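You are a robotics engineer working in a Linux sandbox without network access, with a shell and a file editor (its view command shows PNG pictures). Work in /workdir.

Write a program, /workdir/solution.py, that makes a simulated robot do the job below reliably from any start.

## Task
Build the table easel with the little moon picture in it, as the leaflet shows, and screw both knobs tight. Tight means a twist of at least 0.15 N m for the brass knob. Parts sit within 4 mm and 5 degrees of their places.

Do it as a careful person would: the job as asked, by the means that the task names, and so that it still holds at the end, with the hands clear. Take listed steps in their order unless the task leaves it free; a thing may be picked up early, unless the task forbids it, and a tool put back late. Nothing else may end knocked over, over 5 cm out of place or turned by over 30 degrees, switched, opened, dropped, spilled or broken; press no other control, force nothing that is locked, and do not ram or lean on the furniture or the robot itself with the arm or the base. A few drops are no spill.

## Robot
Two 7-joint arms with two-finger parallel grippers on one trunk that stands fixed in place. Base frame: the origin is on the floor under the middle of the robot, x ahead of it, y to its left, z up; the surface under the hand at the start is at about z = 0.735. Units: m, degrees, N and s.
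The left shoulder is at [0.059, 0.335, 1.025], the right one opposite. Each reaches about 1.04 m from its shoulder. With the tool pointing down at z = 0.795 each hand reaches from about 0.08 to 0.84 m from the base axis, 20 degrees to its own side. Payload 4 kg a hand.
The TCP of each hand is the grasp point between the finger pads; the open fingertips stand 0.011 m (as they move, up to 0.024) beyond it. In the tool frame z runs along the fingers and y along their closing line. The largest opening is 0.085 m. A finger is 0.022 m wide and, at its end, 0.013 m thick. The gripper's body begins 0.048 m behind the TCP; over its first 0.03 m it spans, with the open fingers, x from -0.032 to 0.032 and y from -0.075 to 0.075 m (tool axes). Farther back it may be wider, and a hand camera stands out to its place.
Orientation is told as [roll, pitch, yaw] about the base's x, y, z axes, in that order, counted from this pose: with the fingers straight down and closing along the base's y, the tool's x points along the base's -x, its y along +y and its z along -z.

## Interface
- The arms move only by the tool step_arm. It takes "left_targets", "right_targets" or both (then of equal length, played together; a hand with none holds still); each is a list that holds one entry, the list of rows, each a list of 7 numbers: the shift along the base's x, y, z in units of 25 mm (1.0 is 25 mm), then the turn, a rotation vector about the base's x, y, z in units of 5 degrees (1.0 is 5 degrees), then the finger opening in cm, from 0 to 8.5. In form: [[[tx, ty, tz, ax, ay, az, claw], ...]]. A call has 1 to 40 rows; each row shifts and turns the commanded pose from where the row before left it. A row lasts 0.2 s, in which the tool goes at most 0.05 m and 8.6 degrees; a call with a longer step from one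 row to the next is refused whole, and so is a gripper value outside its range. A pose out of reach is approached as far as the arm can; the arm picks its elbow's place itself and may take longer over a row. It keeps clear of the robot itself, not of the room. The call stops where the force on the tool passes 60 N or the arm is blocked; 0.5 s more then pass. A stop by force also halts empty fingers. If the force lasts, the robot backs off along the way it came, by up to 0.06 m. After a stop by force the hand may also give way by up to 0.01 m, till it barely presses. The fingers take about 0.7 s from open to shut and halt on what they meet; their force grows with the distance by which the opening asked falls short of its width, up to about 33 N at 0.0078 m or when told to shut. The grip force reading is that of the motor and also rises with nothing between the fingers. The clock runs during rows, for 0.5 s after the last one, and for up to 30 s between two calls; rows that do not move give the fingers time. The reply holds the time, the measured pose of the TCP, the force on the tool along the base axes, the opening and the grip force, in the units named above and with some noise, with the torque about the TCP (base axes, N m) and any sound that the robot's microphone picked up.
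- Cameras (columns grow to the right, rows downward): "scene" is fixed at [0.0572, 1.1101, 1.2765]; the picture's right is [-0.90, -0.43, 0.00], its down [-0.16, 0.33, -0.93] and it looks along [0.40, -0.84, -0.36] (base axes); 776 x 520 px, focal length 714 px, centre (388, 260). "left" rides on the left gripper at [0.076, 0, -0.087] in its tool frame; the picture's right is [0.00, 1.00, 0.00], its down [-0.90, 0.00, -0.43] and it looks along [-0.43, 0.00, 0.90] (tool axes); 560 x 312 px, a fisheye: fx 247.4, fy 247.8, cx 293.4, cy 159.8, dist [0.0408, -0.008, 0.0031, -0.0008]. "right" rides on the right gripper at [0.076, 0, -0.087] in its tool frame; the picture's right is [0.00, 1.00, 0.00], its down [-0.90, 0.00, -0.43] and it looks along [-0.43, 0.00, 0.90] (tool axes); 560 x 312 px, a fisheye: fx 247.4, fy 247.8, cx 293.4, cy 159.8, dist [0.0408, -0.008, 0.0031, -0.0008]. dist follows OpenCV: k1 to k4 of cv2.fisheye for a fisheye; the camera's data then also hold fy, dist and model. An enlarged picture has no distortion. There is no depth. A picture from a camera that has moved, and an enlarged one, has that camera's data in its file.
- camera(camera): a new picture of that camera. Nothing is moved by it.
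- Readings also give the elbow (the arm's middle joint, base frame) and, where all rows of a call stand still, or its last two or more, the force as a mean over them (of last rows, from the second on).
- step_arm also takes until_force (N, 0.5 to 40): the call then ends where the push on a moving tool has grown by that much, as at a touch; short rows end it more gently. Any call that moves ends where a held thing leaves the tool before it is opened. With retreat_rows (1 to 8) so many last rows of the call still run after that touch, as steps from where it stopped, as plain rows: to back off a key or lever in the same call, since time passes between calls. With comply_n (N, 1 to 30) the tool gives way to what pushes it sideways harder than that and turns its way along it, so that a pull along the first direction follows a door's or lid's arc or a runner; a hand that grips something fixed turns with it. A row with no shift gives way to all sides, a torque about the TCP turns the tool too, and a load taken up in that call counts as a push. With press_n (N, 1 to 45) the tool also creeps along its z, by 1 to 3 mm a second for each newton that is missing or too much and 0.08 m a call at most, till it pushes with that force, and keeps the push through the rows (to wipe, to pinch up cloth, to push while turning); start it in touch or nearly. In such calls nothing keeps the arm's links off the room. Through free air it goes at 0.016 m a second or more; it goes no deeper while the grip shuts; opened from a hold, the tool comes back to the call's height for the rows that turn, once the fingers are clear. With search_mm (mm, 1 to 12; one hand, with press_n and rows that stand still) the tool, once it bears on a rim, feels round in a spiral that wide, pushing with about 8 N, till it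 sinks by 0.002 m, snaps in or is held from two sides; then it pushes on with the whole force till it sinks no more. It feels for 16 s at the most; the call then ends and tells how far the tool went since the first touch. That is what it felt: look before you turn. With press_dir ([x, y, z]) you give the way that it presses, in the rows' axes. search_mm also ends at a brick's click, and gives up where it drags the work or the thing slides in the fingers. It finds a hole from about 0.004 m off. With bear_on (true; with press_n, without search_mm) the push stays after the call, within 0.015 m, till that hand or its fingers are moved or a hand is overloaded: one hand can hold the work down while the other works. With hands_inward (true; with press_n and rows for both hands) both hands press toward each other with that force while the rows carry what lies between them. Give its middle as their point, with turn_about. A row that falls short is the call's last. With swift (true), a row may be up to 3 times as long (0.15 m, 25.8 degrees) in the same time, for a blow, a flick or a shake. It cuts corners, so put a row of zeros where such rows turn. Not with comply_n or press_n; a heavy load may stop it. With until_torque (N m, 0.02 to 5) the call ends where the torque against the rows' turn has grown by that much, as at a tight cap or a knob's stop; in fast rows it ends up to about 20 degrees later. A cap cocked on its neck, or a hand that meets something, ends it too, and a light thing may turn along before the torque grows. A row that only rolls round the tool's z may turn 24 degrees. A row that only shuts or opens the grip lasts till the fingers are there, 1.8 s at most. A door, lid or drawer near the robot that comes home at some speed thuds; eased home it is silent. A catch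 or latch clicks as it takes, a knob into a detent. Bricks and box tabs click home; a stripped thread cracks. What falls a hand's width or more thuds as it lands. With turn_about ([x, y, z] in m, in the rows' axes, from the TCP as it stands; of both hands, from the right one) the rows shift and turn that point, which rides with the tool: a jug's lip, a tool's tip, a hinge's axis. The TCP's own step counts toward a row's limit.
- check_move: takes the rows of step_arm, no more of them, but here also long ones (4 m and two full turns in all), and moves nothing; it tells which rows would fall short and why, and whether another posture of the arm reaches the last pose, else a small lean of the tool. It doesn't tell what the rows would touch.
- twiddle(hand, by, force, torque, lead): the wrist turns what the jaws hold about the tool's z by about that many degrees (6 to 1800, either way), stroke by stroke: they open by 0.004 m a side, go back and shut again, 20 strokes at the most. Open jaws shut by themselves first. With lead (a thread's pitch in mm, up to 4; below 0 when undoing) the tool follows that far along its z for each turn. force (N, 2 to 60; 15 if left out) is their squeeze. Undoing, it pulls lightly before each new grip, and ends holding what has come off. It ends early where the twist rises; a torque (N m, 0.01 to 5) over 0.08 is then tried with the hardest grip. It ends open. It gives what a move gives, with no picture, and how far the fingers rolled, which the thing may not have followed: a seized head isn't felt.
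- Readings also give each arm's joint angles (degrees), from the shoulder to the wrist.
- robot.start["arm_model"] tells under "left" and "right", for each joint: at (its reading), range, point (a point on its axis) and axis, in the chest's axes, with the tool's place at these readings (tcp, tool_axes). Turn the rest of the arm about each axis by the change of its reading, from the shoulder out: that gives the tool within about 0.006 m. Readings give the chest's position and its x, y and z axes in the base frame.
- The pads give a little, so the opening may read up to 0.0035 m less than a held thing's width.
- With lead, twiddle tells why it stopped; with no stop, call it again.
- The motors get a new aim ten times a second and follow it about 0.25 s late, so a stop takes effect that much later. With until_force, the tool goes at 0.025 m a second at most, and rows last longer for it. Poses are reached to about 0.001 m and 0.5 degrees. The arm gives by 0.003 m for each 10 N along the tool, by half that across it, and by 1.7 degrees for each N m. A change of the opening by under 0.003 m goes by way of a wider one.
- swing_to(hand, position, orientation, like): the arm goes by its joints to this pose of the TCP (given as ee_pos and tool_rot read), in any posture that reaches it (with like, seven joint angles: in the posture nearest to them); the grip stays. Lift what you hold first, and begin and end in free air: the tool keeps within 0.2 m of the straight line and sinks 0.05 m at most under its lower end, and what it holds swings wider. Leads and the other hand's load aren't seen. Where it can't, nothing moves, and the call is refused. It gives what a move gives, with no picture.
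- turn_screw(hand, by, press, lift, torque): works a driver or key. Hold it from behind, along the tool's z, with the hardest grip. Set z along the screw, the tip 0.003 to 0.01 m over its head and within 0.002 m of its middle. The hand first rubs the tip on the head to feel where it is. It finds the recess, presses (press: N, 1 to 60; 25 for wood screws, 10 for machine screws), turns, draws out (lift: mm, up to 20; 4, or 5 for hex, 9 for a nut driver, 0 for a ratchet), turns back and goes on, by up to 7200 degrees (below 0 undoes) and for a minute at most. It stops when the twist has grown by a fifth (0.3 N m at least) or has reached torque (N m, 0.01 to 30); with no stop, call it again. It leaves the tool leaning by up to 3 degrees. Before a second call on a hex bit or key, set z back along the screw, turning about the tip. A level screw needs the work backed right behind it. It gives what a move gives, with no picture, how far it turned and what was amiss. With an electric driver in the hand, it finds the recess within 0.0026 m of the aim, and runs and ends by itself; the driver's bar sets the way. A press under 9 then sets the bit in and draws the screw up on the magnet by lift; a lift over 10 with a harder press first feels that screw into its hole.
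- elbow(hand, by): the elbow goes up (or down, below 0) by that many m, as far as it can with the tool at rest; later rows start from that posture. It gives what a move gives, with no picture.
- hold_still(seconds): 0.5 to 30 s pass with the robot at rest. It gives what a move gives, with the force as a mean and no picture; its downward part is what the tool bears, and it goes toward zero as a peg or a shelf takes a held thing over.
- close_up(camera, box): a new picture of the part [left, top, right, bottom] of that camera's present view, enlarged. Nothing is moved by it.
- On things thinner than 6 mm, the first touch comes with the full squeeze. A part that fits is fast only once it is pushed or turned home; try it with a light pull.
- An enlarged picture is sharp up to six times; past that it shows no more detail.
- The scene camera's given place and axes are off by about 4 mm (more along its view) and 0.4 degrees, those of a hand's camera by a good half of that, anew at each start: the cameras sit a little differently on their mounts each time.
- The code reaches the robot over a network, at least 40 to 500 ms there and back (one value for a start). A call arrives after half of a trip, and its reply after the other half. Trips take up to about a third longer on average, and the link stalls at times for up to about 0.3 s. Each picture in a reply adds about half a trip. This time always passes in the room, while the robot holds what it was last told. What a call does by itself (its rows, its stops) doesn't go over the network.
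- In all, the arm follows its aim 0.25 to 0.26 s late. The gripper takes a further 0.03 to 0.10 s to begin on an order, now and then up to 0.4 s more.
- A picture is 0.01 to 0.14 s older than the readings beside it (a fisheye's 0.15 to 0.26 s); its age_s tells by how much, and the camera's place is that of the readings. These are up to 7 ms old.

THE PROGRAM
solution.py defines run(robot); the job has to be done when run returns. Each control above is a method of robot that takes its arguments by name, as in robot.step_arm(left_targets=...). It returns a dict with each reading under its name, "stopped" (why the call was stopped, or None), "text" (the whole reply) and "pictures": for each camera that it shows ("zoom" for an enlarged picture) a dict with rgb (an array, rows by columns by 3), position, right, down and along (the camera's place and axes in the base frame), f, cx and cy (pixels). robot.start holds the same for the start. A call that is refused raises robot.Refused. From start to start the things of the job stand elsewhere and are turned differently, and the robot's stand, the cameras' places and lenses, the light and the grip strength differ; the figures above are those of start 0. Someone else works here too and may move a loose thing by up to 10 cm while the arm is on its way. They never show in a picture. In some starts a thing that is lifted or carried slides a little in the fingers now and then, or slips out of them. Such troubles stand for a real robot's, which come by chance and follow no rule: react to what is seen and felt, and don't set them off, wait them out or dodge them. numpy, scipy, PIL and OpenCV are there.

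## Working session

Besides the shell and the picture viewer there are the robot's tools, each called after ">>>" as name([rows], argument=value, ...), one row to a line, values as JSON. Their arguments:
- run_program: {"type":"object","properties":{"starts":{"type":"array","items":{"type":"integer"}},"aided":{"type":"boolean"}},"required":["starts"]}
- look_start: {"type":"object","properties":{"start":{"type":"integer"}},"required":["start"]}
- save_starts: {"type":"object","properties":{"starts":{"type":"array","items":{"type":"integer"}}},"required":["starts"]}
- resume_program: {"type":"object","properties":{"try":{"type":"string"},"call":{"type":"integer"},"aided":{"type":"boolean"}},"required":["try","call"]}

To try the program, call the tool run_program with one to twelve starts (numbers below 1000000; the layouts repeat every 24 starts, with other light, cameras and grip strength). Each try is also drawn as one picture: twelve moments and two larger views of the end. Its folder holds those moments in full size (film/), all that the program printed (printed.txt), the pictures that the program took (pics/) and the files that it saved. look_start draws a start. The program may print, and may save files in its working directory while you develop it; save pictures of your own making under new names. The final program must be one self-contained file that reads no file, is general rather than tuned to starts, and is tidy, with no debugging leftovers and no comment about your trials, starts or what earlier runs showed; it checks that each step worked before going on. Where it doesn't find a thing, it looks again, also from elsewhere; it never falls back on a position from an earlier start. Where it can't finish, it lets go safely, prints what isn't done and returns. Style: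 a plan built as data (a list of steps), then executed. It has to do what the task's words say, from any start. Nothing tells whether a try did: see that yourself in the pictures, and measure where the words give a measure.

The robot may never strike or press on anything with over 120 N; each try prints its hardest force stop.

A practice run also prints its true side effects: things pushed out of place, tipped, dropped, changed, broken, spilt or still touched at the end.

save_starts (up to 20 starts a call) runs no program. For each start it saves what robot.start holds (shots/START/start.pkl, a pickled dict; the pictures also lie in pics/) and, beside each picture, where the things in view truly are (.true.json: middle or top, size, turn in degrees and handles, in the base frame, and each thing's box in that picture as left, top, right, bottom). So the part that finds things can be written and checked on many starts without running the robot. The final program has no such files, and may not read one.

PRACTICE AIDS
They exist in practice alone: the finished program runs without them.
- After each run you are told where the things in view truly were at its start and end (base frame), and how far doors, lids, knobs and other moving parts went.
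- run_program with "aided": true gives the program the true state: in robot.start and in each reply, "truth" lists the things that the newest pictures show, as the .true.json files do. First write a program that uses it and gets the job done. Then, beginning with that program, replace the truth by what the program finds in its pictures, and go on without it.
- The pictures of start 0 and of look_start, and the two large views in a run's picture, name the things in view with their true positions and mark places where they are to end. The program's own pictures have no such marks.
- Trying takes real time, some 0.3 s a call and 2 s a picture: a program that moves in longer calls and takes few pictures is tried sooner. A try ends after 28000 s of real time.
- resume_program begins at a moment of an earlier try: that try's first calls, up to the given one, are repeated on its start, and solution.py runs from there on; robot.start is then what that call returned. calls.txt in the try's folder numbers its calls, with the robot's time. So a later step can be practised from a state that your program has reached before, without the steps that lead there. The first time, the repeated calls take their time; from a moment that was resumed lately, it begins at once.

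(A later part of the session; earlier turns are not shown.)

```bash
cd /workdir; python3 - <<'E'
import sys,re
sys.path.insert(0,'dev'); from sub import sub
sub('src/70_mounting.py','''def roll(work, arm, angle, **options):
    """Turn the hand about its own axis; returns why it was stopped, if it was."""
    angles = np.linspace(0, angle, 2 + int(abs(angle) / 10))[1:]
''','''def roll(work, arm, angle, pace=10, **options):
    """Turn the hand about its own axis; returns why it was stopped, if it was."""
    angles = np.linspace(0, angle, 2 + int(abs(angle) / pace))[1:]
''')
sub('src/70_mounting.py','''        work.order(arm, 'elbow', arm.aim, hand=arm.name, by=0.4)
    if arm.wrist > wrist + 20:
        roll(work, arm, wrist - arm.wrist, until_torque=0.3)
    arm.claw = 0.0
    work.drive(arm, [arm.aim @ shift(z=(inverse(arm.aim) @ seated)[2, 3] - 0.004)], rest=2)
''','''        work.order(arm, 'elbow', arm.aim, hand=arm.name, by=0.4)
    work.settle(arm, arm.pose @ shift(z=(inverse(arm.pose) @ seated)[2, 3] - 0.004))
    if arm.wrist > wrist + 20:
        roll(work, arm, wrist - arm.wrist, until_torque=0.3)
    work.set_claw(arm, 0.0)
''')
sub('src/70_mounting.py','''    """Turn a knob on in small steps, reading the twist after each, as far as the fingers hold; True once it is tight."""
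''','''    """Turn a knob on in small steps, reading the twist after each; True once it is tight.

    The hand presses on the knob meanwhile, so that the easel does not turn along.
    """
''')
sub('src/70_mounting.py','''    """Turn a knob down its thread till it is tight, pressing on it so that the easel does not turn along."""
''','''    """Turn a knob down its thread, more slowly toward its end, and then tight."""
''')
sub('src/70_mounting.py','''        if roll(work, arm, STROKE - arm.wrist, until_torque=0.1, press_n=STEADYING) or stroke % 9 == 0:
''','''        if roll(work, arm, STROKE - arm.wrist, 10 if stroke < 7 else 5, until_torque=0.08) or stroke % 9 == 0:
''')
E
cat dev/rl.py; cat dev/show.py | head -40; cat dev/kin.py; cat dev/kall.sh
```

```text
"""load real-run logs"""
from lib import *
import lib,io,os,warnings
warnings.filterwarnings('ignore', message='Gimbal')
class U(pickle.Unpickler):
    def find_class(s,m,n): return lib.__dict__[n] if n in('Part','Arm','Workplace','Boxes','View','Grip','Move') else super().find_class(m,n)
    def persistent_load(s,p):
        if p[0]=='shape': return next(v for v in lib.__dict__.values() if isinstance(v,Shape) and v.name==p[1])
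        if p[0]=='robot': return None
        return list(FITTINGS.values())[p[1]].places[p[2]]
def rundir(r): return glob.glob(f'/workdir/runs/{r}')[0] if '_' in r else None
def checkpoint(r,n):
    k,state,start=U(open(f'/workdir/runs/{r}/cp{n}.pkl','rb')).load(); w=Workplace.__new__(Workplace); w.__dict__.update(state); w.start=start; return w
def records(r,name):
    out=[]
    with open(f'/workdir/runs/{r}/{name}.pkl','rb') as f:
        try:
            while True: out.append(pickle.load(f))
        except EOFError: return out
SH={v.name:v for v in lib.__dict__.values() if isinstance(v,Shape)}
def mkview(d,mount=None):
    g=d['given']; v=View(dict(rgb=cv2.imdecode(d['jpg'],1),position=g[:3,3],right=g[:3,0],down=g[:3,1],along=g[:3,2],f=d['focal'],cx=d['centre'][0]+.5,cy=d['centre'][1]+.5),d['mount'] if mount is None else mount,Boxes(*d['blockers'])); v.n=d['n']; v.arm=d['arm']; v.parts=d['parts']; return v
def views(r):
    if os.path.exists(f'/workdir/runs/{r}/views.pkl'): return {d['n']:d for d in records(r,'views')}
    return {d['n']:d for d in (pickle.load(open(f,'rb')) for f in glob.glob(f'/workdir/runs/{r}/view*.pkl'))}
def fmt(pose): return '(%.1f %.1f %.1f | %.1f %.1f %.1f)' % (*(pose[:3, 3] * 1e3), *Rotation.from_matrix(pose[:3, :3]).as_euler('xyz', degrees=True))
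from rl import *
# show.py run n1 n2 ... : views with believed parts overlaid (parts as after the last fit that used the view)
r=sys.argv[1]; D=views(r); F=records(r,'fits'); ims=[]
for n in map(int,sys.argv[2:]):
    v=mkview(D[n]); parts=v.parts
    for f in F:
        if n in [x[0] for x in f['views']]: parts=f['parts']
    inner=lambda k:Boxes.join(SH[a].inner.at(p) for j,(a,p) in enumerate(parts) if j!=k)
    sc=min(640/v.image.shape[1],480/v.image.shape[0]); im=cv2.resize(np.ascontiguousarray((255*(v.image/255.)**.75).astype(np.uint8)[...,::-1]),None,fx=sc,fy=sc); txt=''
    for k,(a,p) in enumerate(parts):
        wd=max(1.2,.6*v.pixels_per_mm(apply(p,SH[a].middle)))
        pts,al,m,w=match(SH[a],p,v,inner(k),2*wd)
        for u,mm,ww in zip((v.project(pts)+.5)*sc-.5,m,w): cv2.circle(im,(int(u[0]*16),int(u[1]*16)),20,(255,0,0) if ww>.5 and abs(mm)<wd else (0,0,255),-1,cv2.LINE_AA,4)
        if len(pts)>5: txt+=' %s %.2f'%(a[:4],support(SH[a],p,[v],inner(k))[1])
    print(n,v.arm,v.image.shape,'px/mm %.1f'%v.pixels_per_mm(parts[0][1][:3,3]),txt); o=np.zeros((480,640,3),np.uint8); o[:im.shape[0],:im.shape[1]]=im; ims.append(o)
sheet(ims,2)
import lib
from lib import *
from ds import *
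import traceback,os
G=lib.__dict__
def layout(s):
    T={}
    for f in glob.glob(f'/workdir/shots/{s}/pics/*.true.json'):
        for t in json.load(open(f))['things']: T[(t['name'],tuple(t['centre']))]=t
    if s in STARTS:
        for t in load(s)[1]:
            if not any(k[0]==t['name'] and np.linalg.norm(np.subtract(k[1],t['centre']))<.01 for k in T): T[(t['name'],tuple(t['centre']))]=t
    return list(T.values())
NM={'easel base':(BASE,(0,.016,0)),'little moon picture':(PICTURE,(0,0,0)),'easel ledge':(LEDGE,(0,-.0075,0)),'easel top bar':(BAR,(0,-.0075,0)),'easel mast':(MAST,(0,0,.09)),'brass knob':(KNOB,(0,0,0))}
class Fake:
    class Refused(Exception): pass
    def __init__(s,start):
        s.start=start; s.arms={n:Arm(n,start) for n in('left','right')}; s.clock=0; s.swings=s.elbows=0; s.want=0.014
    def reply(s):
        r={'stopped':None,'text':''}
        for n,a in s.arms.items():
            r.update({n+'_ee_pos':a.pose[:3,3],n+'_tool_rot':Rotation.from_matrix((a.pose@DOWN)[:3,:3]).as_euler('xyz',degrees=True),n+'_joint angles':a.joints,n+'_gripper_width':a.width,n+'_ft_force':np.zeros(3),n+'_wrist_torque':np.zeros(3)})
        return r
    def step_arm(s,left_targets=None,right_targets=None,**o):
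        for n,t in(('left',left_targets),('right',right_targets)):
            if not t: continue
            a=s.arms[n]; assert len(t[0])<=40
            for r in t[0]:
                assert np.linalg.norm(r[:3])<=2 and np.linalg.norm(r[3:6])*5<=(24 if abs(unit(np.array(r[3:6]))@a.pose[:3,2])>.9999 else 8.6),r
                g=frame(a.pose[:3,3]+np.array(r[:3])*.025,rodrigues(np.radians(r[3:6])*5)@a.pose[:3,:3])
                a.joints=a.step(a.joints,g)
                if (a.joints<a.limits[:,0]-2).any() or (a.joints>a.limits[:,1]+2).any() or a.slack(g)<-.003: print('   !! falls short',n,a.joints.round(),round(a.slack(g),3))
                a.pose=g; a.width=max(r[6]/100,s.want if r[6]<=0.71 else 0); s.clock+=.2
        s.clock+=.8; return s.reply()
    def swing_to(s,hand,position,orientation,like):
        a=s.arms[hand]; a.joints=np.array(like); a.pose=frame(position,Rotation.from_euler('xyz',orientation,degrees=True).as_matrix())@DOWN
        for g in glide(a.forward(a.joints)[0],a.pose,step=.01,angle=2): a.joints=a.step(a.joints,g)
        if os.environ.get('V'): print(hand,a.joints.round(),round(a.droop(a.joints)))
        pass; s.swings+=1; s.clock+=3; return s.reply()
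    def elbow(s,hand,by):
        a=s.arms[hand]
        if by<0:
            z=a.forward(a.joints)[2][3,2]+by; goal=a.forward(a.joints)[0]; sg=-a.side*int(os.environ.get('SIDE',1))
            while a.forward(a.joints)[2][3,2]>z:
                _,axes,points=a.forward(a.joints); sp=3*np.linalg.svd(np.hstack([cross(axes,goal[:3,3]-points),axes]).T)[2][-1]
                a.joints=a.step(a.joints,goal,max(sp,-sp,key=lambda w:sg*a.droop(a.joints+w)))
            if hand=='left': s.work.note.append('LOW%d'%a.droop(a.joints))
        else: a.joints=a.lifted(a.joints)
        s.clock+=2; s.elbows+=1; return s.reply()
    def twiddle(s,**k): s.clock+=10; return s.reply()
class DV:
    def __init__(s,arm): s.pose=arm.pose@HAND_CAMERA
    def shows(s,p,b): return np.ones(len(p))
def setup(work,T,jig=None):
    leaf=[t for t in T if t['name']=='leaflet'][0]; work.edge=0.3065+round((leaf['centre'][0]-.32-.3065)/.05)*.05
    work.leaflet=LEAFLET.boxes.at(on_table(leaf['centre'][0]-.095,leaf['centre'][1],leaf['yaw']))
    work.room=TABLE.boxes.at(on_table(work.edge,0,0))+work.leaflet.grown(.004)
    for t in T:
        c=t['centre']
        if t['name'] in NM:
            sh,off=NM[t['name']]; work.parts.append(Part(sh,on_table(c[0],c[1],t['yaw']+(90 if sh is MAST else 0))@sh.rest@shift(*-np.array(off))))
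        elif 'foot_top_z' in t and t['name'] not in('leaflet','picture holder'):
            work.room+=Boxes([on_table(c[0],c[1],t['yaw'])],[(t['size'][0]/2+.012,t['size'][1]/2+.012,t['foot_top_z'][1]-TABLE_Z+.02)])
    find_holder(work,[])
    if jig: jig(work)
    for arm in work.arms:
        work.go(arm,viewpoint(np.array([0.55,0.22*arm.side,TABLE_Z]),0.45,0,0,90*arm.side)); work.go(arm,viewpoint(np.array([0.5,0.25*arm.side,TABLE_Z]),0.45,0,0,180))
    for arm in work.arms:
        arm.park=G['park_pose'](work,arm) if 'park_pose' in G else viewpoint(np.array([work.edge+0.15,0.28*arm.side,TABLE_Z]),0.45,-45*arm.side,12,180); work.park(arm)
Workplace.picture=lambda self,arm,subjects=():DV(arm)
Workplace.refit=lambda self,*a,**k:True
G['support']=lambda *a,**k:(1,1)
G['confirm']=lambda work,arm,part,in_base,views:setattr(part,'local',in_base) or True
G['has_moved']=lambda *a:False
def _rd(work,arm,seated,steadied):
    o=work.other(arm); work.note.append('H%d'%np.degrees(np.arccos(-o.pose[2,2])) if steadied else 'NOHELP')
    for k in range(2): regrip(work,arm,seated,-STROKE); roll(work,arm,STROKE-arm.wrist)
G['run_down']=_rd
_pick=pick_up
def pick(work,move):
    work.robot.want=move.grip.width; part=move.part
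    p=part.pose@move.grip.pose; q=move.target@move.grip.pose
    work.note.append('%s:%s%d/%d'%(part.shape.name.split()[-1][:3],move.arm.name[0].upper(),np.degrees(np.arccos(-p[2,2].clip(-1,1))),np.degrees(np.arccos(-q[2,2].clip(-1,1))))+('' if move.place is not None else '*(%d,%d,%d)'%(*(move.target-part.pose)[:2,3]*1e3,angle_between(move.target,part.pose))))
    return _pick(work,move)
G['pick_up']=pick
_feel=Workplace.feel
def feel(self,arm,goal,force,pace=.005,**o):
    if pace==.0007: goal=goal@shift(z=-.006)
    return _feel(self,arm,goal,force,pace,**o) or (.006 if pace==.002 else 0)
Workplace.feel=feel
def sim(s,jig=None):
    r=Fake(pickle.load(open(f'/workdir/shots/{s}/start.pkl','rb'))); work=r.work=Workplace(r); work.note=[]; t0=time.time(); res='ok'; n=0
    try:
        setup(work,layout(s),jig)
        while (st:=first(st for st in PLAN if not st.done(work))):
            n+=1; st.action(work,*st.arguments)
            if n>22: raise Trouble('loop')
        clear_hands(work)
    except Exception as e: res='FAIL %s <%s>'%(e,'/'.join(f.name for f in traceback.extract_tb(e.__traceback__)[1:]))
    print(s,res,' '.join(work.note),'sw%d el%d t%d cpu%d'%(r.swings,r.elbows,r.clock,time.time()-t0),flush=True); return work
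if __name__=='__main__':
    for s in map(int,sys.argv[1:]): sim(s)
#!/bin/bash
export OMP_NUM_THREADS=1 OPENBLAS_NUM_THREADS=1
cd /workdir/dev; echo "${@:2}" | tr ' ' '\n' | xargs -P2 -I{} timeout 150 python3 $1 {} 2>&1 | cut -c1-330
```

```bash
cd /workdir/dev; head -20 lib.py; sed -i 's/^def _rd(work,arm,seated,steadied):/def _rd(work,arm,seated):/; /NOHELP/d' kin.py; cat > u4.py <<'E'
from rl import *
import re,time
def poses(r):
    cur={}; out={}
    for l in open(f'/workdir/runs/{r}/trace.txt'):
        m=re.match(r'(\d+) ',l)
        if not m: continue
        for h,p,rot,w in re.findall(r' ([LR]) n\d+ p(\[.*?\]) r(\[.*?\]) F.*? w([\d.]+)',l):
            cur['left' if h=='L' else 'right']=(frame(np.array(eval(p))*MM,Rotation.from_euler('xyz',eval(rot),degrees=True).as_matrix())@DOWN,float(w)*MM)
        out[int(m[1])]=(dict(cur),l)
    return out
def state(r,n,D,P):
    cps=sorted(int(re.search(r'cp(\d+)',f)[1]) for f in glob.glob(f'/workdir/runs/{r}/cp*.pkl')); w=checkpoint(r,max(c for c in cps if c<n))
    for a in w.arms: a.pose,a.width=P[n][0][a.name]
    for p,(nm,pose) in zip(w.parts,D[n]['parts']):
        if p.place is None: p.put(pose,None)
        else: p.pose=pose
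    return w
if __name__=='__main__':
  for r in sys.argv[1:]:
    D=views(r); P=poses(r)
    for n in sorted(D):
        if 'line_up/_pic' not in P[n][1]: continue
        w=state(r,n,D,P); arm=[a for a in w.arms if a.name==D[n]['arm']][0]
        if arm.width>.07: continue
        part=min((p for p in w.parts if p.place is None and p.shape in FITTINGS),key=lambda p:np.linalg.norm(p.middle-arm.pose[:3,3])); part.put(part.pose,arm)
        v=mkview(D[n]); before=part.local; w.picture=lambda *a:v; t0=time.time()
        el=gripped_elsewhere(w,arm); sh=find_in_hand(w,arm,[v])
        print(r,n,part.shape.name,'elsewhere' if el else '-', '%.2f'%sh,fmt(part.local@inverse(before)),'near' if part.shape.near(part.local,before,3*MM,7) else 'SLID','%.1fs'%(time.time()-t0))
E
export OMP_NUM_THREADS=1; (python3 u4.py 026_start24 026_start29 026_start32 > /tmp/a.txt 2>&1 &) ; python3 u4.py 026_start41 026_start43 027_start30; sleep 5; cat /tmp/a.txt
```

```text
import glob,sys,time,pickle
sys.path.insert(0,'/workdir/dev')
exec(compile(''.join(open(f).read() for f in sorted(glob.glob('/workdir/src/*.py'))),'/tmp/all.py','exec'))
open('/tmp/all.py','w').write(''.join(open(f).read() for f in sorted(glob.glob('/workdir/src/*.py'))))
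np.set_printoptions(suppress=True,linewidth=200,precision=3)
def overlay(view,items,sc=1.0,blockers=Boxes()):
    im=np.ascontiguousarray((255*(view.image/255.)**.75).astype(np.uint8)[...,::-1]); im=cv2.resize(im,None,fx=sc,fy=sc)
    for shape,pose in items:
        if pose is None: continue
        p,al,m,w=match(shape,pose,view,blockers,2.4)
        for u,mm,ww in zip((view.project(p)+.5)*sc-.5,m,w):
            cv2.circle(im,(int(u[0]*16),int(u[1]*16)),18,(255,0,0) if ww>.5 and abs(mm)<1.2 else (0,0,255),-1,cv2.LINE_AA,4)
    return im
def sheet(ims,cols,out='/tmp/m.png'):
    ims=list(ims)
    while len(ims)%cols: ims.append(ims[0]*0)
    cv2.imwrite(out,np.vstack([np.hstack(ims[i:i+cols]) for i in range(0,len(ims),cols)]))
026_start41 68 mast - 0.87 (-0.0 0.1 2.5 | -0.1 -2.8 0.5) near 0.2s
026_start41 71 mast - 0.87 (0.2 -0.3 1.0 | -0.0 -1.4 0.1) near 0.2s
026_start41 107 mast - 0.86 (-0.7 -0.1 3.0 | -0.1 1.1 -0.1) SLID 0.2s
026_start41 110 mast - 0.83 (-0.3 -0.2 1.4 | -0.0 -0.5 -0.0) near 0.2s
026_start41 145 ledge - 0.96 (1.1 -0.5 3.6 | 0.2 0.0 -0.2) SLID 0.3s
026_start41 148 ledge - 0.97 (-0.3 0.3 0.7 | -0.1 0.2 0.0) near 0.3s
026_start43 104 mast - 0.88 (1.2 -0.7 2.0 | -0.0 -3.6 0.3) near 0.2s
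026_start43 107 mast - 0.86 (0.9 -0.2 2.0 | -0.0 -3.2 0.3) near 0.2s
026_start43 140 mast elsewhere 0.80 (-0.2 0.5 2.9 | -0.1 -2.3 -0.0) SLID 0.2s
026_start43 143 mast elsewhere 0.85 (1.7 0.2 -0.8 | 0.0 -4.4 -0.2) near 0.2s
026_start43 174 ledge - 0.91 (-0.2 0.6 -0.4 | 0.1 -0.3 -0.1) near 0.3s
026_start43 178 ledge - 0.92 (0.2 -0.2 0.4 | 0.2 -0.4 -0.1) near 0.3s
026_start43 192 ledge - 0.87 (0.9 -0.3 0.7 | 0.3 -3.9 0.2) near 0.3s
026_start43 195 ledge - 0.89 (0.8 0.5 0.2 | 0.2 -0.7 0.1) near 0.3s
026_start43 210 ledge - 0.84 (0.4 -0.2 2.0 | 0.0 -4.5 0.3) near 0.3s
026_start43 213 ledge - 0.92 (-0.3 -0.4 -0.8 | 0.1 0.0 0.1) near 0.2s
```

```bash
cd /workdir/dev; sleep 10; cat /tmp/a.txt; cd ..; dev/tr.sh 026_start43 128 146 200
```

```text
026_start24 72 mast - 0.80 (-1.2 0.5 0.5 | -0.0 -1.2 -0.1) near 0.2s
026_start24 75 mast - 0.80 (-0.4 0.1 1.2 | -0.0 0.4 -0.1) near 0.2s
026_start24 111 mast - 0.86 (-1.0 0.5 -0.0 | 0.0 1.3 0.1) near 0.2s
026_start24 115 mast - 0.84 (-0.2 0.1 1.0 | -0.0 1.6 -0.2) near 0.2s
026_start24 150 ledge - 0.94 (-0.5 0.2 -0.3 | 0.1 0.1 0.1) near 0.3s
026_start24 155 ledge - 0.93 (-0.2 0.1 0.1 | -0.0 0.4 -0.0) near 0.3s
026_start24 170 ledge - 0.94 (0.0 -0.1 -0.2 | 0.2 -0.4 0.0) near 0.3s
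026_start24 176 ledge - 0.95 (0.0 0.4 0.2 | -0.0 0.2 0.2) near 0.3s
026_start24 190 ledge - 0.94 (1.3 -0.5 2.2 | 0.1 -4.3 -0.0) near 0.3s
026_start24 194 ledge - 0.95 (0.4 0.7 -0.0 | 0.0 -0.0 -0.1) near 0.2s
026_start29 89 mast elsewhere 0.74 (-4.0 -0.0 1.6 | 0.1 5.4 0.2) SLID 0.2s
026_start32 80 mast - 0.81 (2.0 0.9 -0.6 | -0.0 -3.8 -0.1) near 0.2s
026_start32 83 mast - 0.62 (-0.6 0.2 1.2 | 0.0 0.1 -0.1) near 1.3s
026_start32 136 mast - 0.84 (-4.7 0.7 1.7 | -0.1 2.8 0.1) SLID 1.2s
026_start32 139 mast elsewhere 0.62 (-0.6 0.2 1.3 | 0.0 0.3 -0.0) near 1.1s
026_start32 175 ledge - 0.93 (0.7 -0.0 -0.3 | 0.1 0.1 -0.0) near 0.2s
026_start32 179 ledge - 0.93 (0.5 -0.4 1.0 | 0.1 -0.4 0.1) near 0.2s
026_start32 210 picture - 0.84 (-19.6 0.1 12.2 | -1.6 10.1 0.4) SLID 1.0s
026_start32 215 picture - 0.83 (-19.2 -0.8 10.4 | -1.7 10.5 0.7) SLID 1.1s
026_start32 250 top bar - 0.96 (-1.2 -0.0 4.0 | -0.0 -1.4 -0.1) SLID 0.2s
026_start32 253 top bar - 0.96 (0.3 -0.6 -0.0 | 0.1 0.1 0.1) near 0.2s
128 t260.1 L n20 p[646.7 104.4 908.4] r[-5.0 3.1 29.5] F[-0.1 0.4 -0.4] T[0.01 -0.02 0.02] w85.0   <aim/tr>
   refit mast True (542.5 49.6 742.0 | 38.3 90.0 57.8) moved (0.0 0.6 0.3 | -0.2 0.0 -0.0) [0.95]
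130 t261.7 L n4 p[650.2 86.0 821.0] r[-0.1 12.0 19.6] F[0.9 0.3 -0.4] T[-0.02 0.0 0.0] w85.0   <go/tr>
   refit mast True (542.4 49.4 742.0 | 86.6 90.0 106.1) moved (0.0 -0.2 -0.1 | 0.1 0.0 -0.0) [0.9]
132 t263.4 L n1 p[650.3 86.2 822.1] r[-0.1 11.9 19.7] F[0.6 -0.4 0.8] T[0.0 -0.01 0.01] w32.3   <pick_up/set_claw>
133 t264.6 L n3 p[643.8 85.5 797.0] r[-0.1 11.9 19.7] F[-0.3 -0.2 0.5] T[0.03 0.02 0.01] w32.3   <pick_up/settle>
134 t266.6 {until_force: 6}  L n7 p[637.0 85.3 762.2] r[0.0 11.9 19.7] F[1.3 -0.3 -0.8] T[-0.01 0.0 0.04] w32.1   <pick_up/feel>
135 t267.8 L n1 p[638.3 84.8 763.1] r[-0.1 11.9 19.7] F[-0.1 0.8 1.1] T[0.01 -0.04 0.03] w14.1   <pick_up/set_claw>
136 t269.2 L n4 p[637.9 84.2 804.3] r[-0.1 11.9 19.6] F[0.1 -0.3 -0.3] T[0.03 -0.01 0.01] w14.1   <pick_up/pick_up>
137 t274.9 L n21 p[570.5 -8.3 921.5] r[-1.3 -88.1 1.6] F[-0.1 0.1 -0.2] T[0.0 0.03 -0.02] w14.1   <go/tr>
138 t277.6 R n7 p[575.3 -234.5 1023.5] r[-49.1 -0.1 174.7] F[-0.1 0.2 -0.3] T[0.05 -0.01 0.01] w85.1   <aim/tr>
   refit base True (616.1 -59.9 735.0 | 0.0 -0.0 90.1) moved (-0.5 -0.1 -0.0 | 0.0 0.0 -0.1) [0.0 0.73]
   refit mast True (615.4 -7.8 823.5 | 0.0 -12.6 0.2) moved (6.2 0.5 -2.3 | 0.0 -2.6 -0.1) [0.64 0.69]
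141 t279.4 L n2 p[568.1 -10.5 923.2] r[-1.3 -85.5 1.5] F[-1.3 0.4 0.1] T[0.02 0.04 -0.02] w14.1   <line_up/settle>
142 t280.6 L n3 p[573.5 -10.2 897.5] r[2.0 -85.3 -1.7] F[-0.4 0.3 -0.5] T[0.03 0.04 0.0] w14.1   <line_up/settle>
145 t284.8 R n12 p[480.8 -209.0 998.3] r[-38.8 -43.0 102.4] F[-1.0 -0.2 0.3] T[0.0 -0.02 -0.01] w85.1   <aim/tr>
   refit base True (616.0 -59.3 735.0 | 0.0 -0.0 90.2) moved (0.6 0.1 0.0 | 0.0 0.0 0.1) [0.0 0.71 0.76]
   refit mast True (613.6 -9.0 798.7 | 0.3 -9.8 0.1) moved (0.1 0.2 1.2 | 0.1 0.1 -0.1) [0.6 0.61 0.79]
```

```bash
cd /workdir/dev; cat > u5.py <<'E'
from u4 import *
for r,n in (('026_start43',140),('026_start43',143),('026_start32',139),('026_start41',68),('026_start24',72),('026_start24',150),('026_start29',89)):
    D=views(r); P=poses(r); w=state(r,n,D,P); arm=[a for a in w.arms if a.name==D[n]['arm']][0]
    part=min((p for p in w.parts if p.place is None and p.shape in FITTINGS),key=lambda p:np.linalg.norm(p.middle-arm.pose[:3,3])); part.put(part.pose,arm)
    v=mkview(D[n]); along=part.local[:3,:3]@part.shape.lengthwise; out=[]
    for s in range(-9,10):
        p=fit(part.shape,arm.pose@shift(*along*s/100)@part.local,[v],w.screens(part),IN_HAND,arm.pose,MEDIUM)
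        out.append('%.0f:%.0f'%((inverse(part.pose)@p)[:3,3]@part.shape.lengthwise*1e3,support(part.shape,p,[v],w.screens(part),.8)[0]))
    print(r,n,' '.join(out))
E
python3 u5.py; python3 show.py 026_start43 131 140 143 144
```

```text
026_start43 140 -90:-2 -80:2 -66:14 -59:15 -48:12 -39:8 -29:10 -19:9 -9:10 1:10 11:6 21:5 31:4 40:3 50:2 60:1 68:2 78:1 89:3
026_start43 143 -90:-1 -80:1 -69:9 -61:12 -49:13 -42:9 -30:9 -20:8 -10:8 0:9 10:6 20:6 30:5 40:3 50:3 60:2 70:-0 77:2 90:-1
026_start32 139 -90:-2 -80:3 -69:8 -56:10 -51:8 -40:8 -30:9 -20:9 -10:8 -0:8 10:6 20:5 30:4 40:3 50:2 60:1 70:0 80:-0 89:1
026_start41 68 -89:-4 -79:-5 -70:-5 -60:-8 -49:-9 -38:-7 -25:-3 -17:-4 -5:7 -1:17 8:7 19:3 29:4 40:6 50:6 60:6 70:4 83:4 88:6
026_start24 72 -90:-2 -80:2 -69:-0 -60:-2 -49:-2 -43:-5 -31:-9 -20:-4 -7:5 -2:13 9:2 19:-3 30:2 40:4 50:4 59:4 70:3 80:4 89:5
026_start24 150 -87:-4 -78:-3 -68:-5 -57:-6 -46:-5 -40:-2 -28:-2 -15:3 -13:5 -0:24 10:7 20:5 27:6 42:6 49:5 60:3 71:1 85:6 87:5
026_start29 89 -89:2 -82:2 -71:-6 -62:-12 -50:-9 -41:-6 -32:-5 -18:1 -9:12 -0:3 11:-2 22:-1 28:1 40:3 50:4 59:4 70:5 74:4 90:1
131 left (560, 560, 3) px/mm 2.6  base 0.59 mast 0.90 knob 0.81
140 left (560, 560, 3) px/mm 5.0  mast 0.63
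143 left (560, 560, 3) px/mm 4.3  mast 0.62
144 right (560, 560, 3) px/mm 1.5  base 0.71 pict 0.80 pict 0.70 mast 0.63 mast 0.69 knob 0.72 knob 0.76
```

View /tmp/m.png

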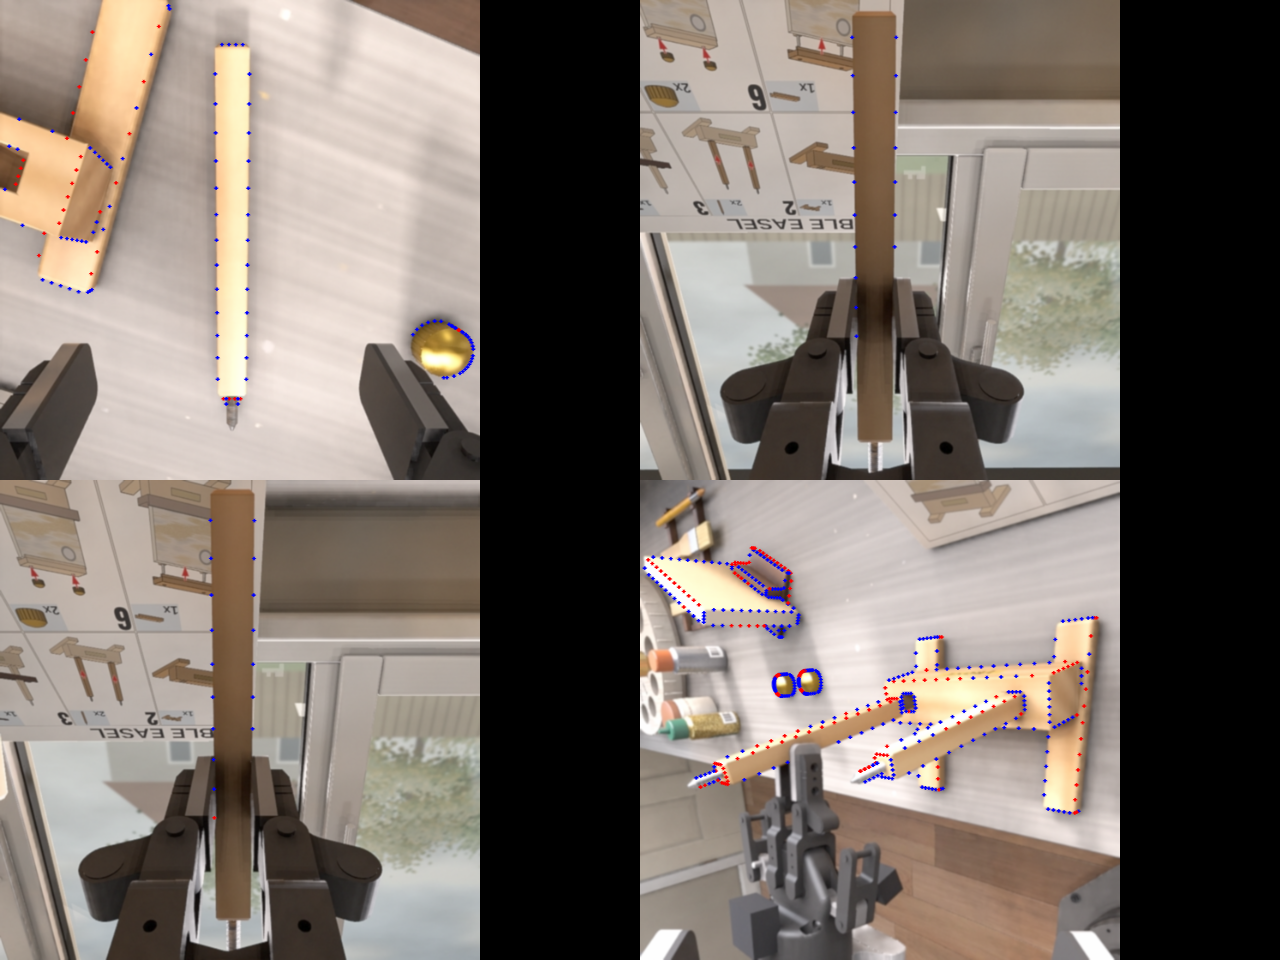

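```bash
cd /workdir; for r in runs/026_* runs/025_*; do echo $r: $(grep '!!' $r/trace.txt | cut -c12-75 | uniq | head -4 | tr '\n' '|'); done; dev/tr.sh 026_start29 76 92 190
```

```text
runs/026_start24: the picture holder is no longer where it was mount/carry/pick_up|the picture holder is not in sight mount/review/search_table|
runs/026_start25: the mast slipped out of the fingers mount/carry_out/go/travel/dr|the knob does not sit in its place screw_tight/confirm|the knob is not in sight screw_tight/review/search_table|
runs/026_start26: the picture does not sit in its place mount/carry_out/confirm|the picture is not in sight mount/review/search_table|
runs/026_start29: the mast is not plain to see mount/carry_out/line_up/measure|the mast is no longer where it was mount/pick_up/pick_up/check_l|the mast is not in sight mount/review/search_table|
runs/026_start30: the base is not plain to see mount/carry_out/line_up/measure|the knob is not between the fingers screw_tight/run_down/regrip|the easel is no longer where it was screw_tight|the knob does not sit in its place screw_tight/confirm|
runs/026_start32: the knob slipped out of the fingers mount/carry_out/go/travel/dr|the knob is no longer where it was mount/pick_up/pick_up/check_l|
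runs/026_start36: the left arm has no clear way mount/pick_up/pick_up/go|the fingers did not close on the knob mount/carry/pick_up/pick_u|the knob does not sit in its place screw_tight/confirm|the knob is not in sight screw_tight/review/search_table|
runs/026_start37: the ledge is not plain to see mount/carry_out/line_up/measure|the ledge is no longer where it was mount/pick_up/pick_up/check_|the knob does not sit in its place screw_tight/confirm|the knob is out of reach screw_tight|
runs/026_start39: the top bar is no longer where it was mount/pick_up/pick_up/chec|
runs/026_start41: the ledge slipped out of the fingers mount/carry_out/push_home/f|the ledge is not in sight mount/review/search_table|
runs/026_start43: the mast slipped out of the fingers mount/pick_up/pick_up/drive/|the left arm did not get through mount/review/park/travel|the ledge does not go in mount/carry_out|the ledge slipped out of the fingers mount/pick_up/pick_up/drive|
runs/026_start51: the knob does not sit in its place mount/carry_out/confirm|the knob does not go in mount/carry_out|
runs/025_start27: the picture is not plain to see in the fingers mount/carry_out/l|the knob does not come tight screw_tight/run_down|the right arm has no clear way screw_tight/review/park/go|
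runs/025_start28: the mast slipped out of the fingers mount/carry_out/go/travel/dr|the knob slipped out of the fingers mount/pick_up/pick_up/drive/|the left arm did not get through mount/review/park/go/travel|
runs/025_start31: the picture is not plain to see in the fingers mount/carry_out/l|
runs/025_start35: there is no way to move the ledge mount/next_move|
   refit mast True (550.6 310.3 742.0 | 36.7 90.0 30.9) moved (0.0 0.8 0.9 | -0.0 -0.0 -0.0) [0.66]
77 t168.6 L n1 p[661.9 298.5 822.3] r[-0.1 -11.7 174.2] F[-0.3 0.2 -0.3] T[0.02 0.05 -0.04] w31.8   <pick_up/set_claw>
78 t169.7 L n3 p[658.8 299.1 797.6] r[-0.1 -11.8 174.2] F[-0.4 -0.4 -0.9] T[-0.01 -0.02 0.01] w31.8   <pick_up/settle>
79 t171.9 {until_force: 6}  L n8 p[653.6 300.0 764.0] r[-0.1 -11.8 174.2] F[-0.6 -0.5 -0.5] T[0.02 -0.02 0.02] w31.8   <pick_up/feel>
80 t172.9 L n1 p[653.6 300.0 764.0] r[-0.1 -11.8 174.2] F[0.0 -0.5 0.6] T[0.04 0.03 -0.03] w14.2   <pick_up/set_claw>
81 t174.3 L n4 p[653.1 298.9 804.3] r[0.1 -12.0 174.1] F[0.6 -0.4 -0.3] T[0.01 0.02 -0.03] w14.2   <pick_up/pick_up>
82 t176.4 L n7 p[637.6 225.9 847.1] r[25.4 11.2 144.0] F[0.2 0.1 0.7] T[0.0 0.0 0.02] w14.4   <go/tr>
83 t178.3 elbow {hand: left by: 0.4}  L n0 p[637.9 225.7 846.4] r[25.4 11.1 144.0] F[0.2 -0.1 -0.1] T[-0.02 0.0 0.03] w14.4   <go/travel>
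84 t180.9 L n10 p[613.2 117.9 911.5] r[4.4 68.5 95.5] F[0.4 -0.6 -0.9] T[-0.03 0.01 -0.03] w14.1   <go/tr>
85 t182.4 elbow {hand: left by: 0.4}  L n0 p[613.3 117.7 911.8] r[4.4 68.5 95.5] F[0.5 0.2 0.0] T[0.0 0.02 0.04] w14.1   <go/travel>
86 t183.6 L n3 p[606.6 93.5 925.3] r[-40.1 74.6 51.1] F[0.9 0.0 0.2] T[0.01 -0.01 0.01] w14.1   <go/tr>
87 t187.0 R n9 p[650.5 -41.6 1038.6] r[-43.0 -14.6 -178.9] F[0.0 0.9 -1.5] T[0.0 0.02 0.0] w85.1   <aim/tr>
   refit base True (633.9 118.9 735.0 | 0.0 -0.0 90.1) moved (-1.1 -3.1 0.0 | -0.0 -0.0 0.1) [0.0 0.81]
   refit mast False (624.2 71.4 824.0 | 9.8 -0.1 -89.8) moved (0.0 0.0 0.0 | 0.0 0.0 0.0) [0.36 0.15]
90 t195.5 R n32 p[439.0 64.6 1017.6] r[-14.7 -52.4 36.1] F[0.1 -0.2 0.6] T[0.05 -0.01 0.0] w85.1   <aim/tr>
   refit base True (632.2 120.3 735.0 | 0.0 -0.0 90.0) moved (1.4 1.7 -0.0 | -0.0 -0.0 -0.1) [0.0 0.9]
   refit mast False (624.2 71.2 824.0 | 9.8 -0.1 -89.8) moved (0.0 0.0 0.0 | 0.0 0.0 0.0) [0.35 0.15]
92 t204.6 R n36 p[651.2 -41.8 1038.4] r[-43.3 -14.3 -178.8] F[0.3 0.4 0.5] T[0.0 -0.03 0.01] w85.1   <aim/tr>
```

```bash
cd /workdir; python3 - <<'E'
import sys,re
sys.path.insert(0,'dev'); from sub import sub
s=open('src/50_handling.py').read()
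i=s.index('def gripped_elsewhere'); j=s.index('def pick_up')
s=s[:i]+'''def gripped_elsewhere(work, arm):
    """Whether a picture shows plainly that the fingers have closed on another stretch of a long part than was meant."""
    def evidence(slide):
        pose = fit(shape, part.pose @ frame(slide * shape.lengthwise), views, screens, IN_HAND, arm.pose, MEDIUM)
        return support(shape, pose, views, screens, 0.8)[0]

    part = work.held(arm)
    if part.shape not in (MAST, LEDGE, PICTURE, BAR):
        return False
    shape, views, screens = work.whole(part), [work.picture(arm, [part])], work.screens(part)
    return max(evidence(side * step / 100) for side in (-1, 1) for step in range(2, 10)) > 2 * max(evidence(0), 4) + 3


'''+s[j:]
open('src/50_handling.py','w').write(s)
E
cd dev; export OMP_NUM_THREADS=1; python3 u4.py 026_start43 026_start32 | grep -c elsewhere
cat > u6.py <<'E'
from u4 import *
# dropped parts
for r,name,wide,near in (('026_start32','knob',(284,289),(287,292,297)),('026_start41','ledge',None,None),('026_start43','ledge',None,None),('026_start29','mast',None,None)):
    D=views(r); P=poses(r)
    ns=[n for n in sorted(D) if n>{'026_start32':281,'026_start41':155,'026_start43':265,'026_start29':104}[r]]
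    print(r,[(n,D[n]['arm'][0],P[n][1].split('<')[-1].split('/')[-4:-2]) for n in ns[:14]])
E
python3 u6.py
```

```text
0
026_start32 [(284, 'l', ['mount', 'review']), (285, 'r', ['mount', 'review']), (287, 'l', ['pick_up', 'pick_up']), (289, 'l', ['mount', 'review']), (290, 'r', ['mount', 'review']), (292, 'l', ['pick_up', 'pick_up']), (294, 'l', ['mount', 'review']), (295, 'r', ['mount', 'review']), (297, 'l', ['pick_up', 'pick_up']), (299, 'l', ['mount', 'review']), (300, 'r', ['mount', 'review']), (302, 'l', ['pick_up', 'pick_up'])]
026_start41 [(160, 'l', ['mount', 'review']), (161, 'r', ['mount', 'review']), (163, 'l', ['search_table', 'look_down']), (165, 'l', ['search_table', 'look_down']), (167, 'l', ['search_table', 'look_down']), (169, 'r', ['search_table', 'look_down']), (171, 'r', ['search_table', 'look_down']), (173, 'l', ['search_table', 'look_down']), (175, 'l', ['search_table', 'look_down']), (178, 'l', ['mount', 'review']), (179, 'r', ['mount', 'review']), (181, 'l', ['search_table', 'look_down']), (183, 'l', ['search_table', 'look_down']), (185, 'l', ['search_table', 'look_down'])]
026_start43 [(268, 'l', ['mount', 'review']), (269, 'r', ['mount', 'review']), (271, 'l', ['search_table', 'look_down']), (273, 'l', ['search_table', 'look_down']), (275, 'l', ['search_table', 'look_down']), (277, 'r', ['search_table', 'look_down']), (279, 'r', ['search_table', 'look_down']), (281, 'l', ['search_table', 'look_down']), (283, 'l', ['search_table', 'look_down'])]
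026_start29 [(105, 'l', ['pick_up', 'pick_up']), (107, 'l', ['mount', 'review']), (108, 'r', ['mount', 'review']), (110, 'l', ['search_table', 'look_down']), (112, 'l', ['search_table', 'look_down']), (114, 'l', ['search_table', 'look_down']), (116, 'r', ['search_table', 'look_down']), (118, 'r', ['search_table', 'look_down']), (120, 'l', ['search_table', 'look_down']), (122, 'l', ['search_table', 'look_down']), (125, 'l', ['mount', 'review']), (126, 'r', ['mount', 'review']), (128, 'l', ['search_table', 'look_down']), (130, 'l', ['search_table', 'look_down'])]
```

```bash
cd /workdir/dev; export OMP_NUM_THREADS=1; cat > u6.py <<'E'
from u4 import *
ims=[]
for r,shape,k,wide in (('026_start32',KNOB,0,(284,285)),('026_start41',LEDGE,0,(160,161)),('026_start41',LEDGE,0,(160,161,163,165,167,169)),('026_start43',LEDGE,0,(268,269)),('026_start43',LEDGE,0,(268,269,271,273,275,277,279)),('026_start29',MAST,0,(107,108)),('026_start29',MAST,0,(107,108,110,112,114))):
    D=views(r); P=poses(r); w=state(r,wide[0],D,P); V=[mkview(D[n]) for n in wide]
    part=first(p for p in w.all(shape) if p.lost) or w.all(shape)[k]; part.lost=True
    t0=time.time(); pose=search_anyhow(w,part,V,w.area,Boxes(),.4)
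    T=[t for n,tt in records(r,'truth') if n<=wide[-1]+12 and n>=wide[0] for t in tt if shape.name in t['name']]
    print(r,wide,'%.0fs'%(time.time()-t0),pose is not None and (fmt(pose@frame(shape.middle)),shape.laid(pose)[0],shape.lies_flat(pose),caught_at(w,shape,pose) is not None,[round(support(shape,pose,[v],w.screens(part),.8)[1],2) for v in V]),{(tuple(t['centre']),t['yaw'],t['tilt']) for t in T})
    if pose is not None:
        v=max(V,key=lambda v:v.shows(apply(pose,shape.core),Boxes()).mean()); im=overlay(v,[(shape,pose)],2); c=(v.project(apply(pose,shape.middle))*2).astype(int)
        ims.append(cv2.copyMakeBorder(im,200,200,200,200,0)[c[1]+40:c[1]+360,c[0]+40:c[0]+360])
sheet(ims,4)
E
python3 u6.py
```

```text
026_start32 (284, 285) 3s ('(510.6 251.7 770.0 | 178.7 -9.6 -59.3)', 2, np.False_, False, [np.float64(0.73), 0.0]) {((0.672, 0.106, 0.744), -19.0, 0), ((0.517, 0.245, 0.748), 117.0, 90)}
026_start41 (160, 161) 11s ('(459.3 -51.2 912.0 | -12.1 -7.9 -160.6)', 0, np.False_, True, [0.0, np.float64(0.92)]) {((0.459, -0.048, 0.91), -161.0, 11)}
026_start41 (160, 161, 163, 165, 167, 169) 20s ('(459.0 -47.6 906.6 | -7.7 -7.0 -161.4)', 0, np.False_, True, [0.0, np.float64(0.83), np.float64(0.77), 0.0, np.float64(0.66), np.float64(0.89)]) {((0.459, -0.048, 0.91), -161.0, 11)}
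026_start43 (268, 269) 9s ('(713.8 453.1 778.4 | -97.8 -23.1 100.8)', 2, np.False_, False, [np.float64(0.71), 0.0]) {((0.627, -0.248, 0.756), -2.0, 90)}
026_start43 (268, 269, 271, 273, 275, 277, 279) 20s ('(626.8 -244.7 757.5 | 89.2 0.5 -2.0)', 2, np.True_, False, [0.0, np.float64(0.8), np.float64(0.16), 0.0, 0.0, np.float64(0.83), np.float64(0.79)]) {((0.627, -0.248, 0.756), -2.0, 90)}
026_start29 (107, 108) 4s ('(630.2 297.6 748.7 | 72.5 78.8 65.1)', 0, np.False_, False, [np.float64(0.88), 0.0]) {((0.64, 0.298, 0.754), -96.0, 83), ((0.674, 0.297, 0.742), -118.0, 90)}
026_start29 (107, 108, 110, 112, 114) 9s ('(629.0 298.0 751.9 | 63.1 74.0 56.6)', 0, np.False_, False, [np.float64(0.88), 0.0, np.float64(0.72), np.float64(0.9), np.float64(0.77)]) {((0.64, 0.298, 0.754), -96.0, 83), ((0.674, 0.297, 0.742), -118.0, 90)}
```

View /tmp/m.png

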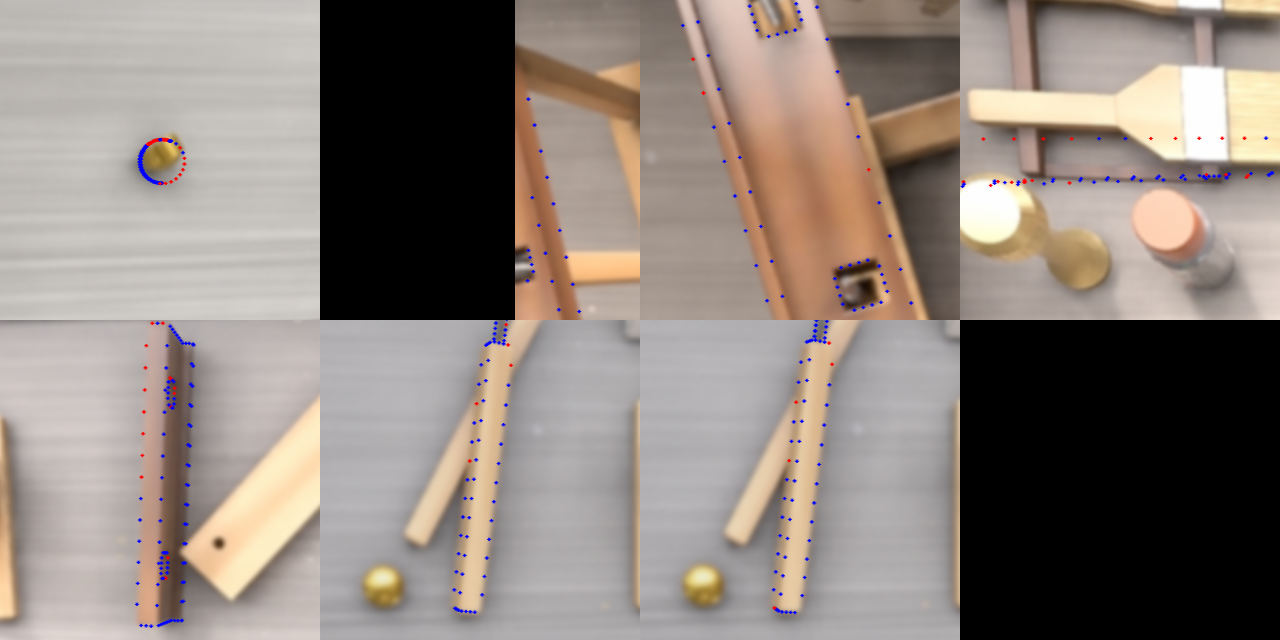

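```bash
cd /workdir; python3 - <<'E'
import sys,re
sys.path.insert(0,'dev'); from sub import sub
sub('src/60_finding.py','''        return above and has_room(shape, pose, ruled_out) and (''','''        return above and has_room(shape, pose, work.room + ruled_out) and (''')
E
cd dev; export OMP_NUM_THREADS=1; cat > u7.py <<'E'
from u4 import *
ims=[]
for r,shape,k,wide,at in (('026_start32',KNOB,0,(287,),(.517,.245)),('026_start32',KNOB,0,(287,292,284),(.517,.245)),('026_start29',MAST,0,(105,),(.63,.3)),('026_start43',LEDGE,0,(268,269),None)):
    D=views(r); P=poses(r); w=state(r,wide[0],D,P); V=[mkview(D[n]) for n in wide]
    part=min(w.all(shape),key=lambda p:np.linalg.norm(p.middle[:2]-(at or 0))); part.lost=True
    t0=time.time(); pose=search_anyhow(w,part,V,[(a-.13,a+.13) for a in at] if at else w.area,Boxes(),.55 if at else .4)
    T=[t for n,tt in records(r,'truth') if n<=max(wide)+12 and n>=wide[0] for t in tt if shape.name in t['name']]
    print(r,wide,'%.0fs'%(time.time()-t0),pose is not None and (fmt(pose@frame(shape.middle)),shape.laid(pose)[0],shape.lies_flat(pose),caught_at(w,shape,pose) is not None,[round(support(shape,pose,[v],w.screens(part),.8)[1],2) for v in V]),{(tuple(t['centre']),t['yaw'],t['tilt']) for t in T})
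    if pose is not None:
        v=max(V,key=lambda v:v.shows(apply(pose,shape.core),Boxes()).mean()); im=overlay(v,[(shape,pose)],2); c=(v.project(apply(pose,shape.middle))*2).astype(int)
        ims.append(cv2.copyMakeBorder(im,200,200,200,200,0)[c[1]+40:c[1]+360,c[0]+40:c[0]+360])
sheet(ims,4)
E
python3 u7.py
```

```text
026_start32 (287,) 1s False {((0.672, 0.106, 0.744), -19.0, 0), ((0.517, 0.245, 0.748), 117.0, 90)}
026_start32 (287, 292, 284) 2s ('(643.2 142.3 802.4 | -8.4 86.9 -151.6)', 1, np.False_, False, [0.0, 0.0, np.float64(0.79)]) {((0.672, 0.106, 0.744), -19.0, 0), ((0.517, 0.245, 0.748), 117.0, 90)}
026_start29 (105,) 1s ('(628.8 298.3 751.6 | 64.9 72.9 58.5)', 0, np.False_, False, [np.float64(0.93)]) {((0.64, 0.298, 0.754), -96.0, 83), ((0.674, 0.297, 0.742), -118.0, 90)}
026_start43 (268, 269) 7s ('(628.4 -263.7 791.1 | 83.5 24.0 171.7)', 2, np.False_, False, [0.0, np.float64(0.83)]) {((0.627, -0.248, 0.756), -2.0, 90)}
```

View /tmp/m.png

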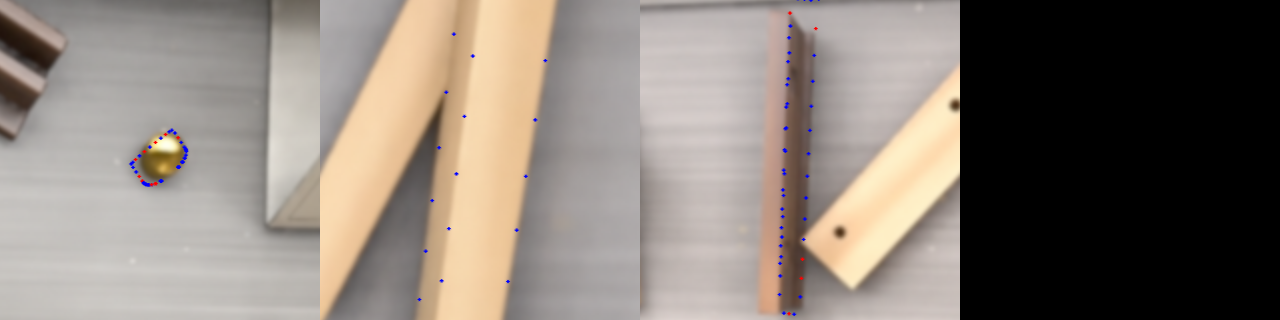

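```bash
cd /workdir/dev; export OMP_NUM_THREADS=1; cat > u8.py <<'E'
from u4 import *
r='026_start32'; D=views(r); P=poses(r); ims=[]
for n in (287,292,302,284):
    w=state(r,n,D,P); v=mkview(D[n]); part=min(w.all(KNOB),key=lambda p:np.linalg.norm(p.middle[:2]-(.517,.245))); part.lost=True
    best=[]
    for yaw in range(0,360,30):
        g=on_table(.517,.245,yaw)@shift(-.009)@KNOB.rests[1][1]
        p=fit(KNOB,g,[v],Boxes(),ANYHOW,windows=MEDIUM); best.append((*support(KNOB,p,[v],Boxes(),.8),yaw,p))
    best.sort(key=lambda b:-b[0]); print(n,[(round(b[0]),round(b[1],2),b[2]) for b in best[:5]],fmt(best[0][3]@frame(KNOB.middle)))
    p=best[0][3]; sc=8/v.pixels_per_mm(p[:3,3]); im=overlay(v,[(KNOB,p)],sc); c=(v.project(apply(p,KNOB.middle))*sc).astype(int)
    ims.append(cv2.copyMakeBorder(im,200,200,200,200,0)[c[1]+40:c[1]+360,c[0]+40:c[0]+360])
    core=apply(p,KNOB.core); print(np.array(v.tint(v.project(core)[None]))[:,0].round(2))
    print([fmt(g@frame(KNOB.middle)) for g in guess(KNOB,[(KNOB.rests[1][1],0,0)],[v],w.screens(part),[(.39,.65),(.12,.38)])[:9:8]])
sheet(ims,4)
E
python3 u8.py
```

```text
287 [(28, np.float64(0.83), 210), (18, np.float64(0.74), 240), (9, np.float64(0.62), 0), (8, np.float64(0.59), 30), (5, np.float64(0.54), 180)] (514.8 245.0 742.2 | 111.3 86.3 -42.9)
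[[40.58 41.1  40.86 40.38 40.81 40.82 40.7  39.75]
 [ 0.77  0.78  0.82  0.83  0.81  0.78  0.8   0.8 ]
 [ 0.63  0.64  0.59  0.56  0.58  0.62  0.72  0.71]]
['(517.0 245.0 747.8 | -0.0 90.0 0.0)']
292 [(25, np.float64(0.8), 210), (14, np.float64(0.7), 0), (8, np.float64(0.58), 60), (5, np.float64(0.55), 180), (4, np.float64(0.52), 30)] (514.7 244.8 742.7 | 136.0 87.5 -18.7)
[[41.29 40.86 40.76 38.99 41.05 40.71 40.21 40.56]
 [ 0.75  0.78  0.78  0.81  0.81  0.8   0.77  0.78]
 [ 0.67  0.65  0.74  0.69  0.52  0.54  0.76  0.69]]
['(517.0 245.0 747.8 | -0.0 90.0 0.0)']
302 [(18, np.float64(0.7), 210), (10, np.float64(0.63), 0), (7, np.float64(0.58), 30), (5, np.float64(0.54), 180), (4, np.float64(0.52), 60)] (514.7 246.0 743.4 | 98.7 84.1 -55.9)
[[41.55 41.08 40.13 39.84 40.47 40.36 40.56 40.55]
 [ 0.75  0.75  0.78  0.79  0.77  0.79  0.76  0.77]
 [ 0.69  0.68  0.67  0.63  0.64  0.61  0.75  0.68]]
['(517.0 245.0 747.8 | -0.0 90.0 0.0)']
284 [(31, np.float64(0.93), 210), (29, np.float64(0.93), 240), (26, np.float64(0.86), 30), (24, np.float64(0.88), 0), (23, np.float64(0.87), 60)] (516.4 245.1 745.5 | -176.4 85.9 33.3)
[[41.33 41.35 44.   42.78 41.48 41.63 42.31 41.75]
 [ 0.79  0.74  0.67  0.68  0.73  0.7   0.75  0.78]
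 [ 0.77  0.84  1.44  1.3   0.86  0.95  1.08  1.01]]
['(517.0 245.0 747.8 | -0.0 90.0 0.0)']
```

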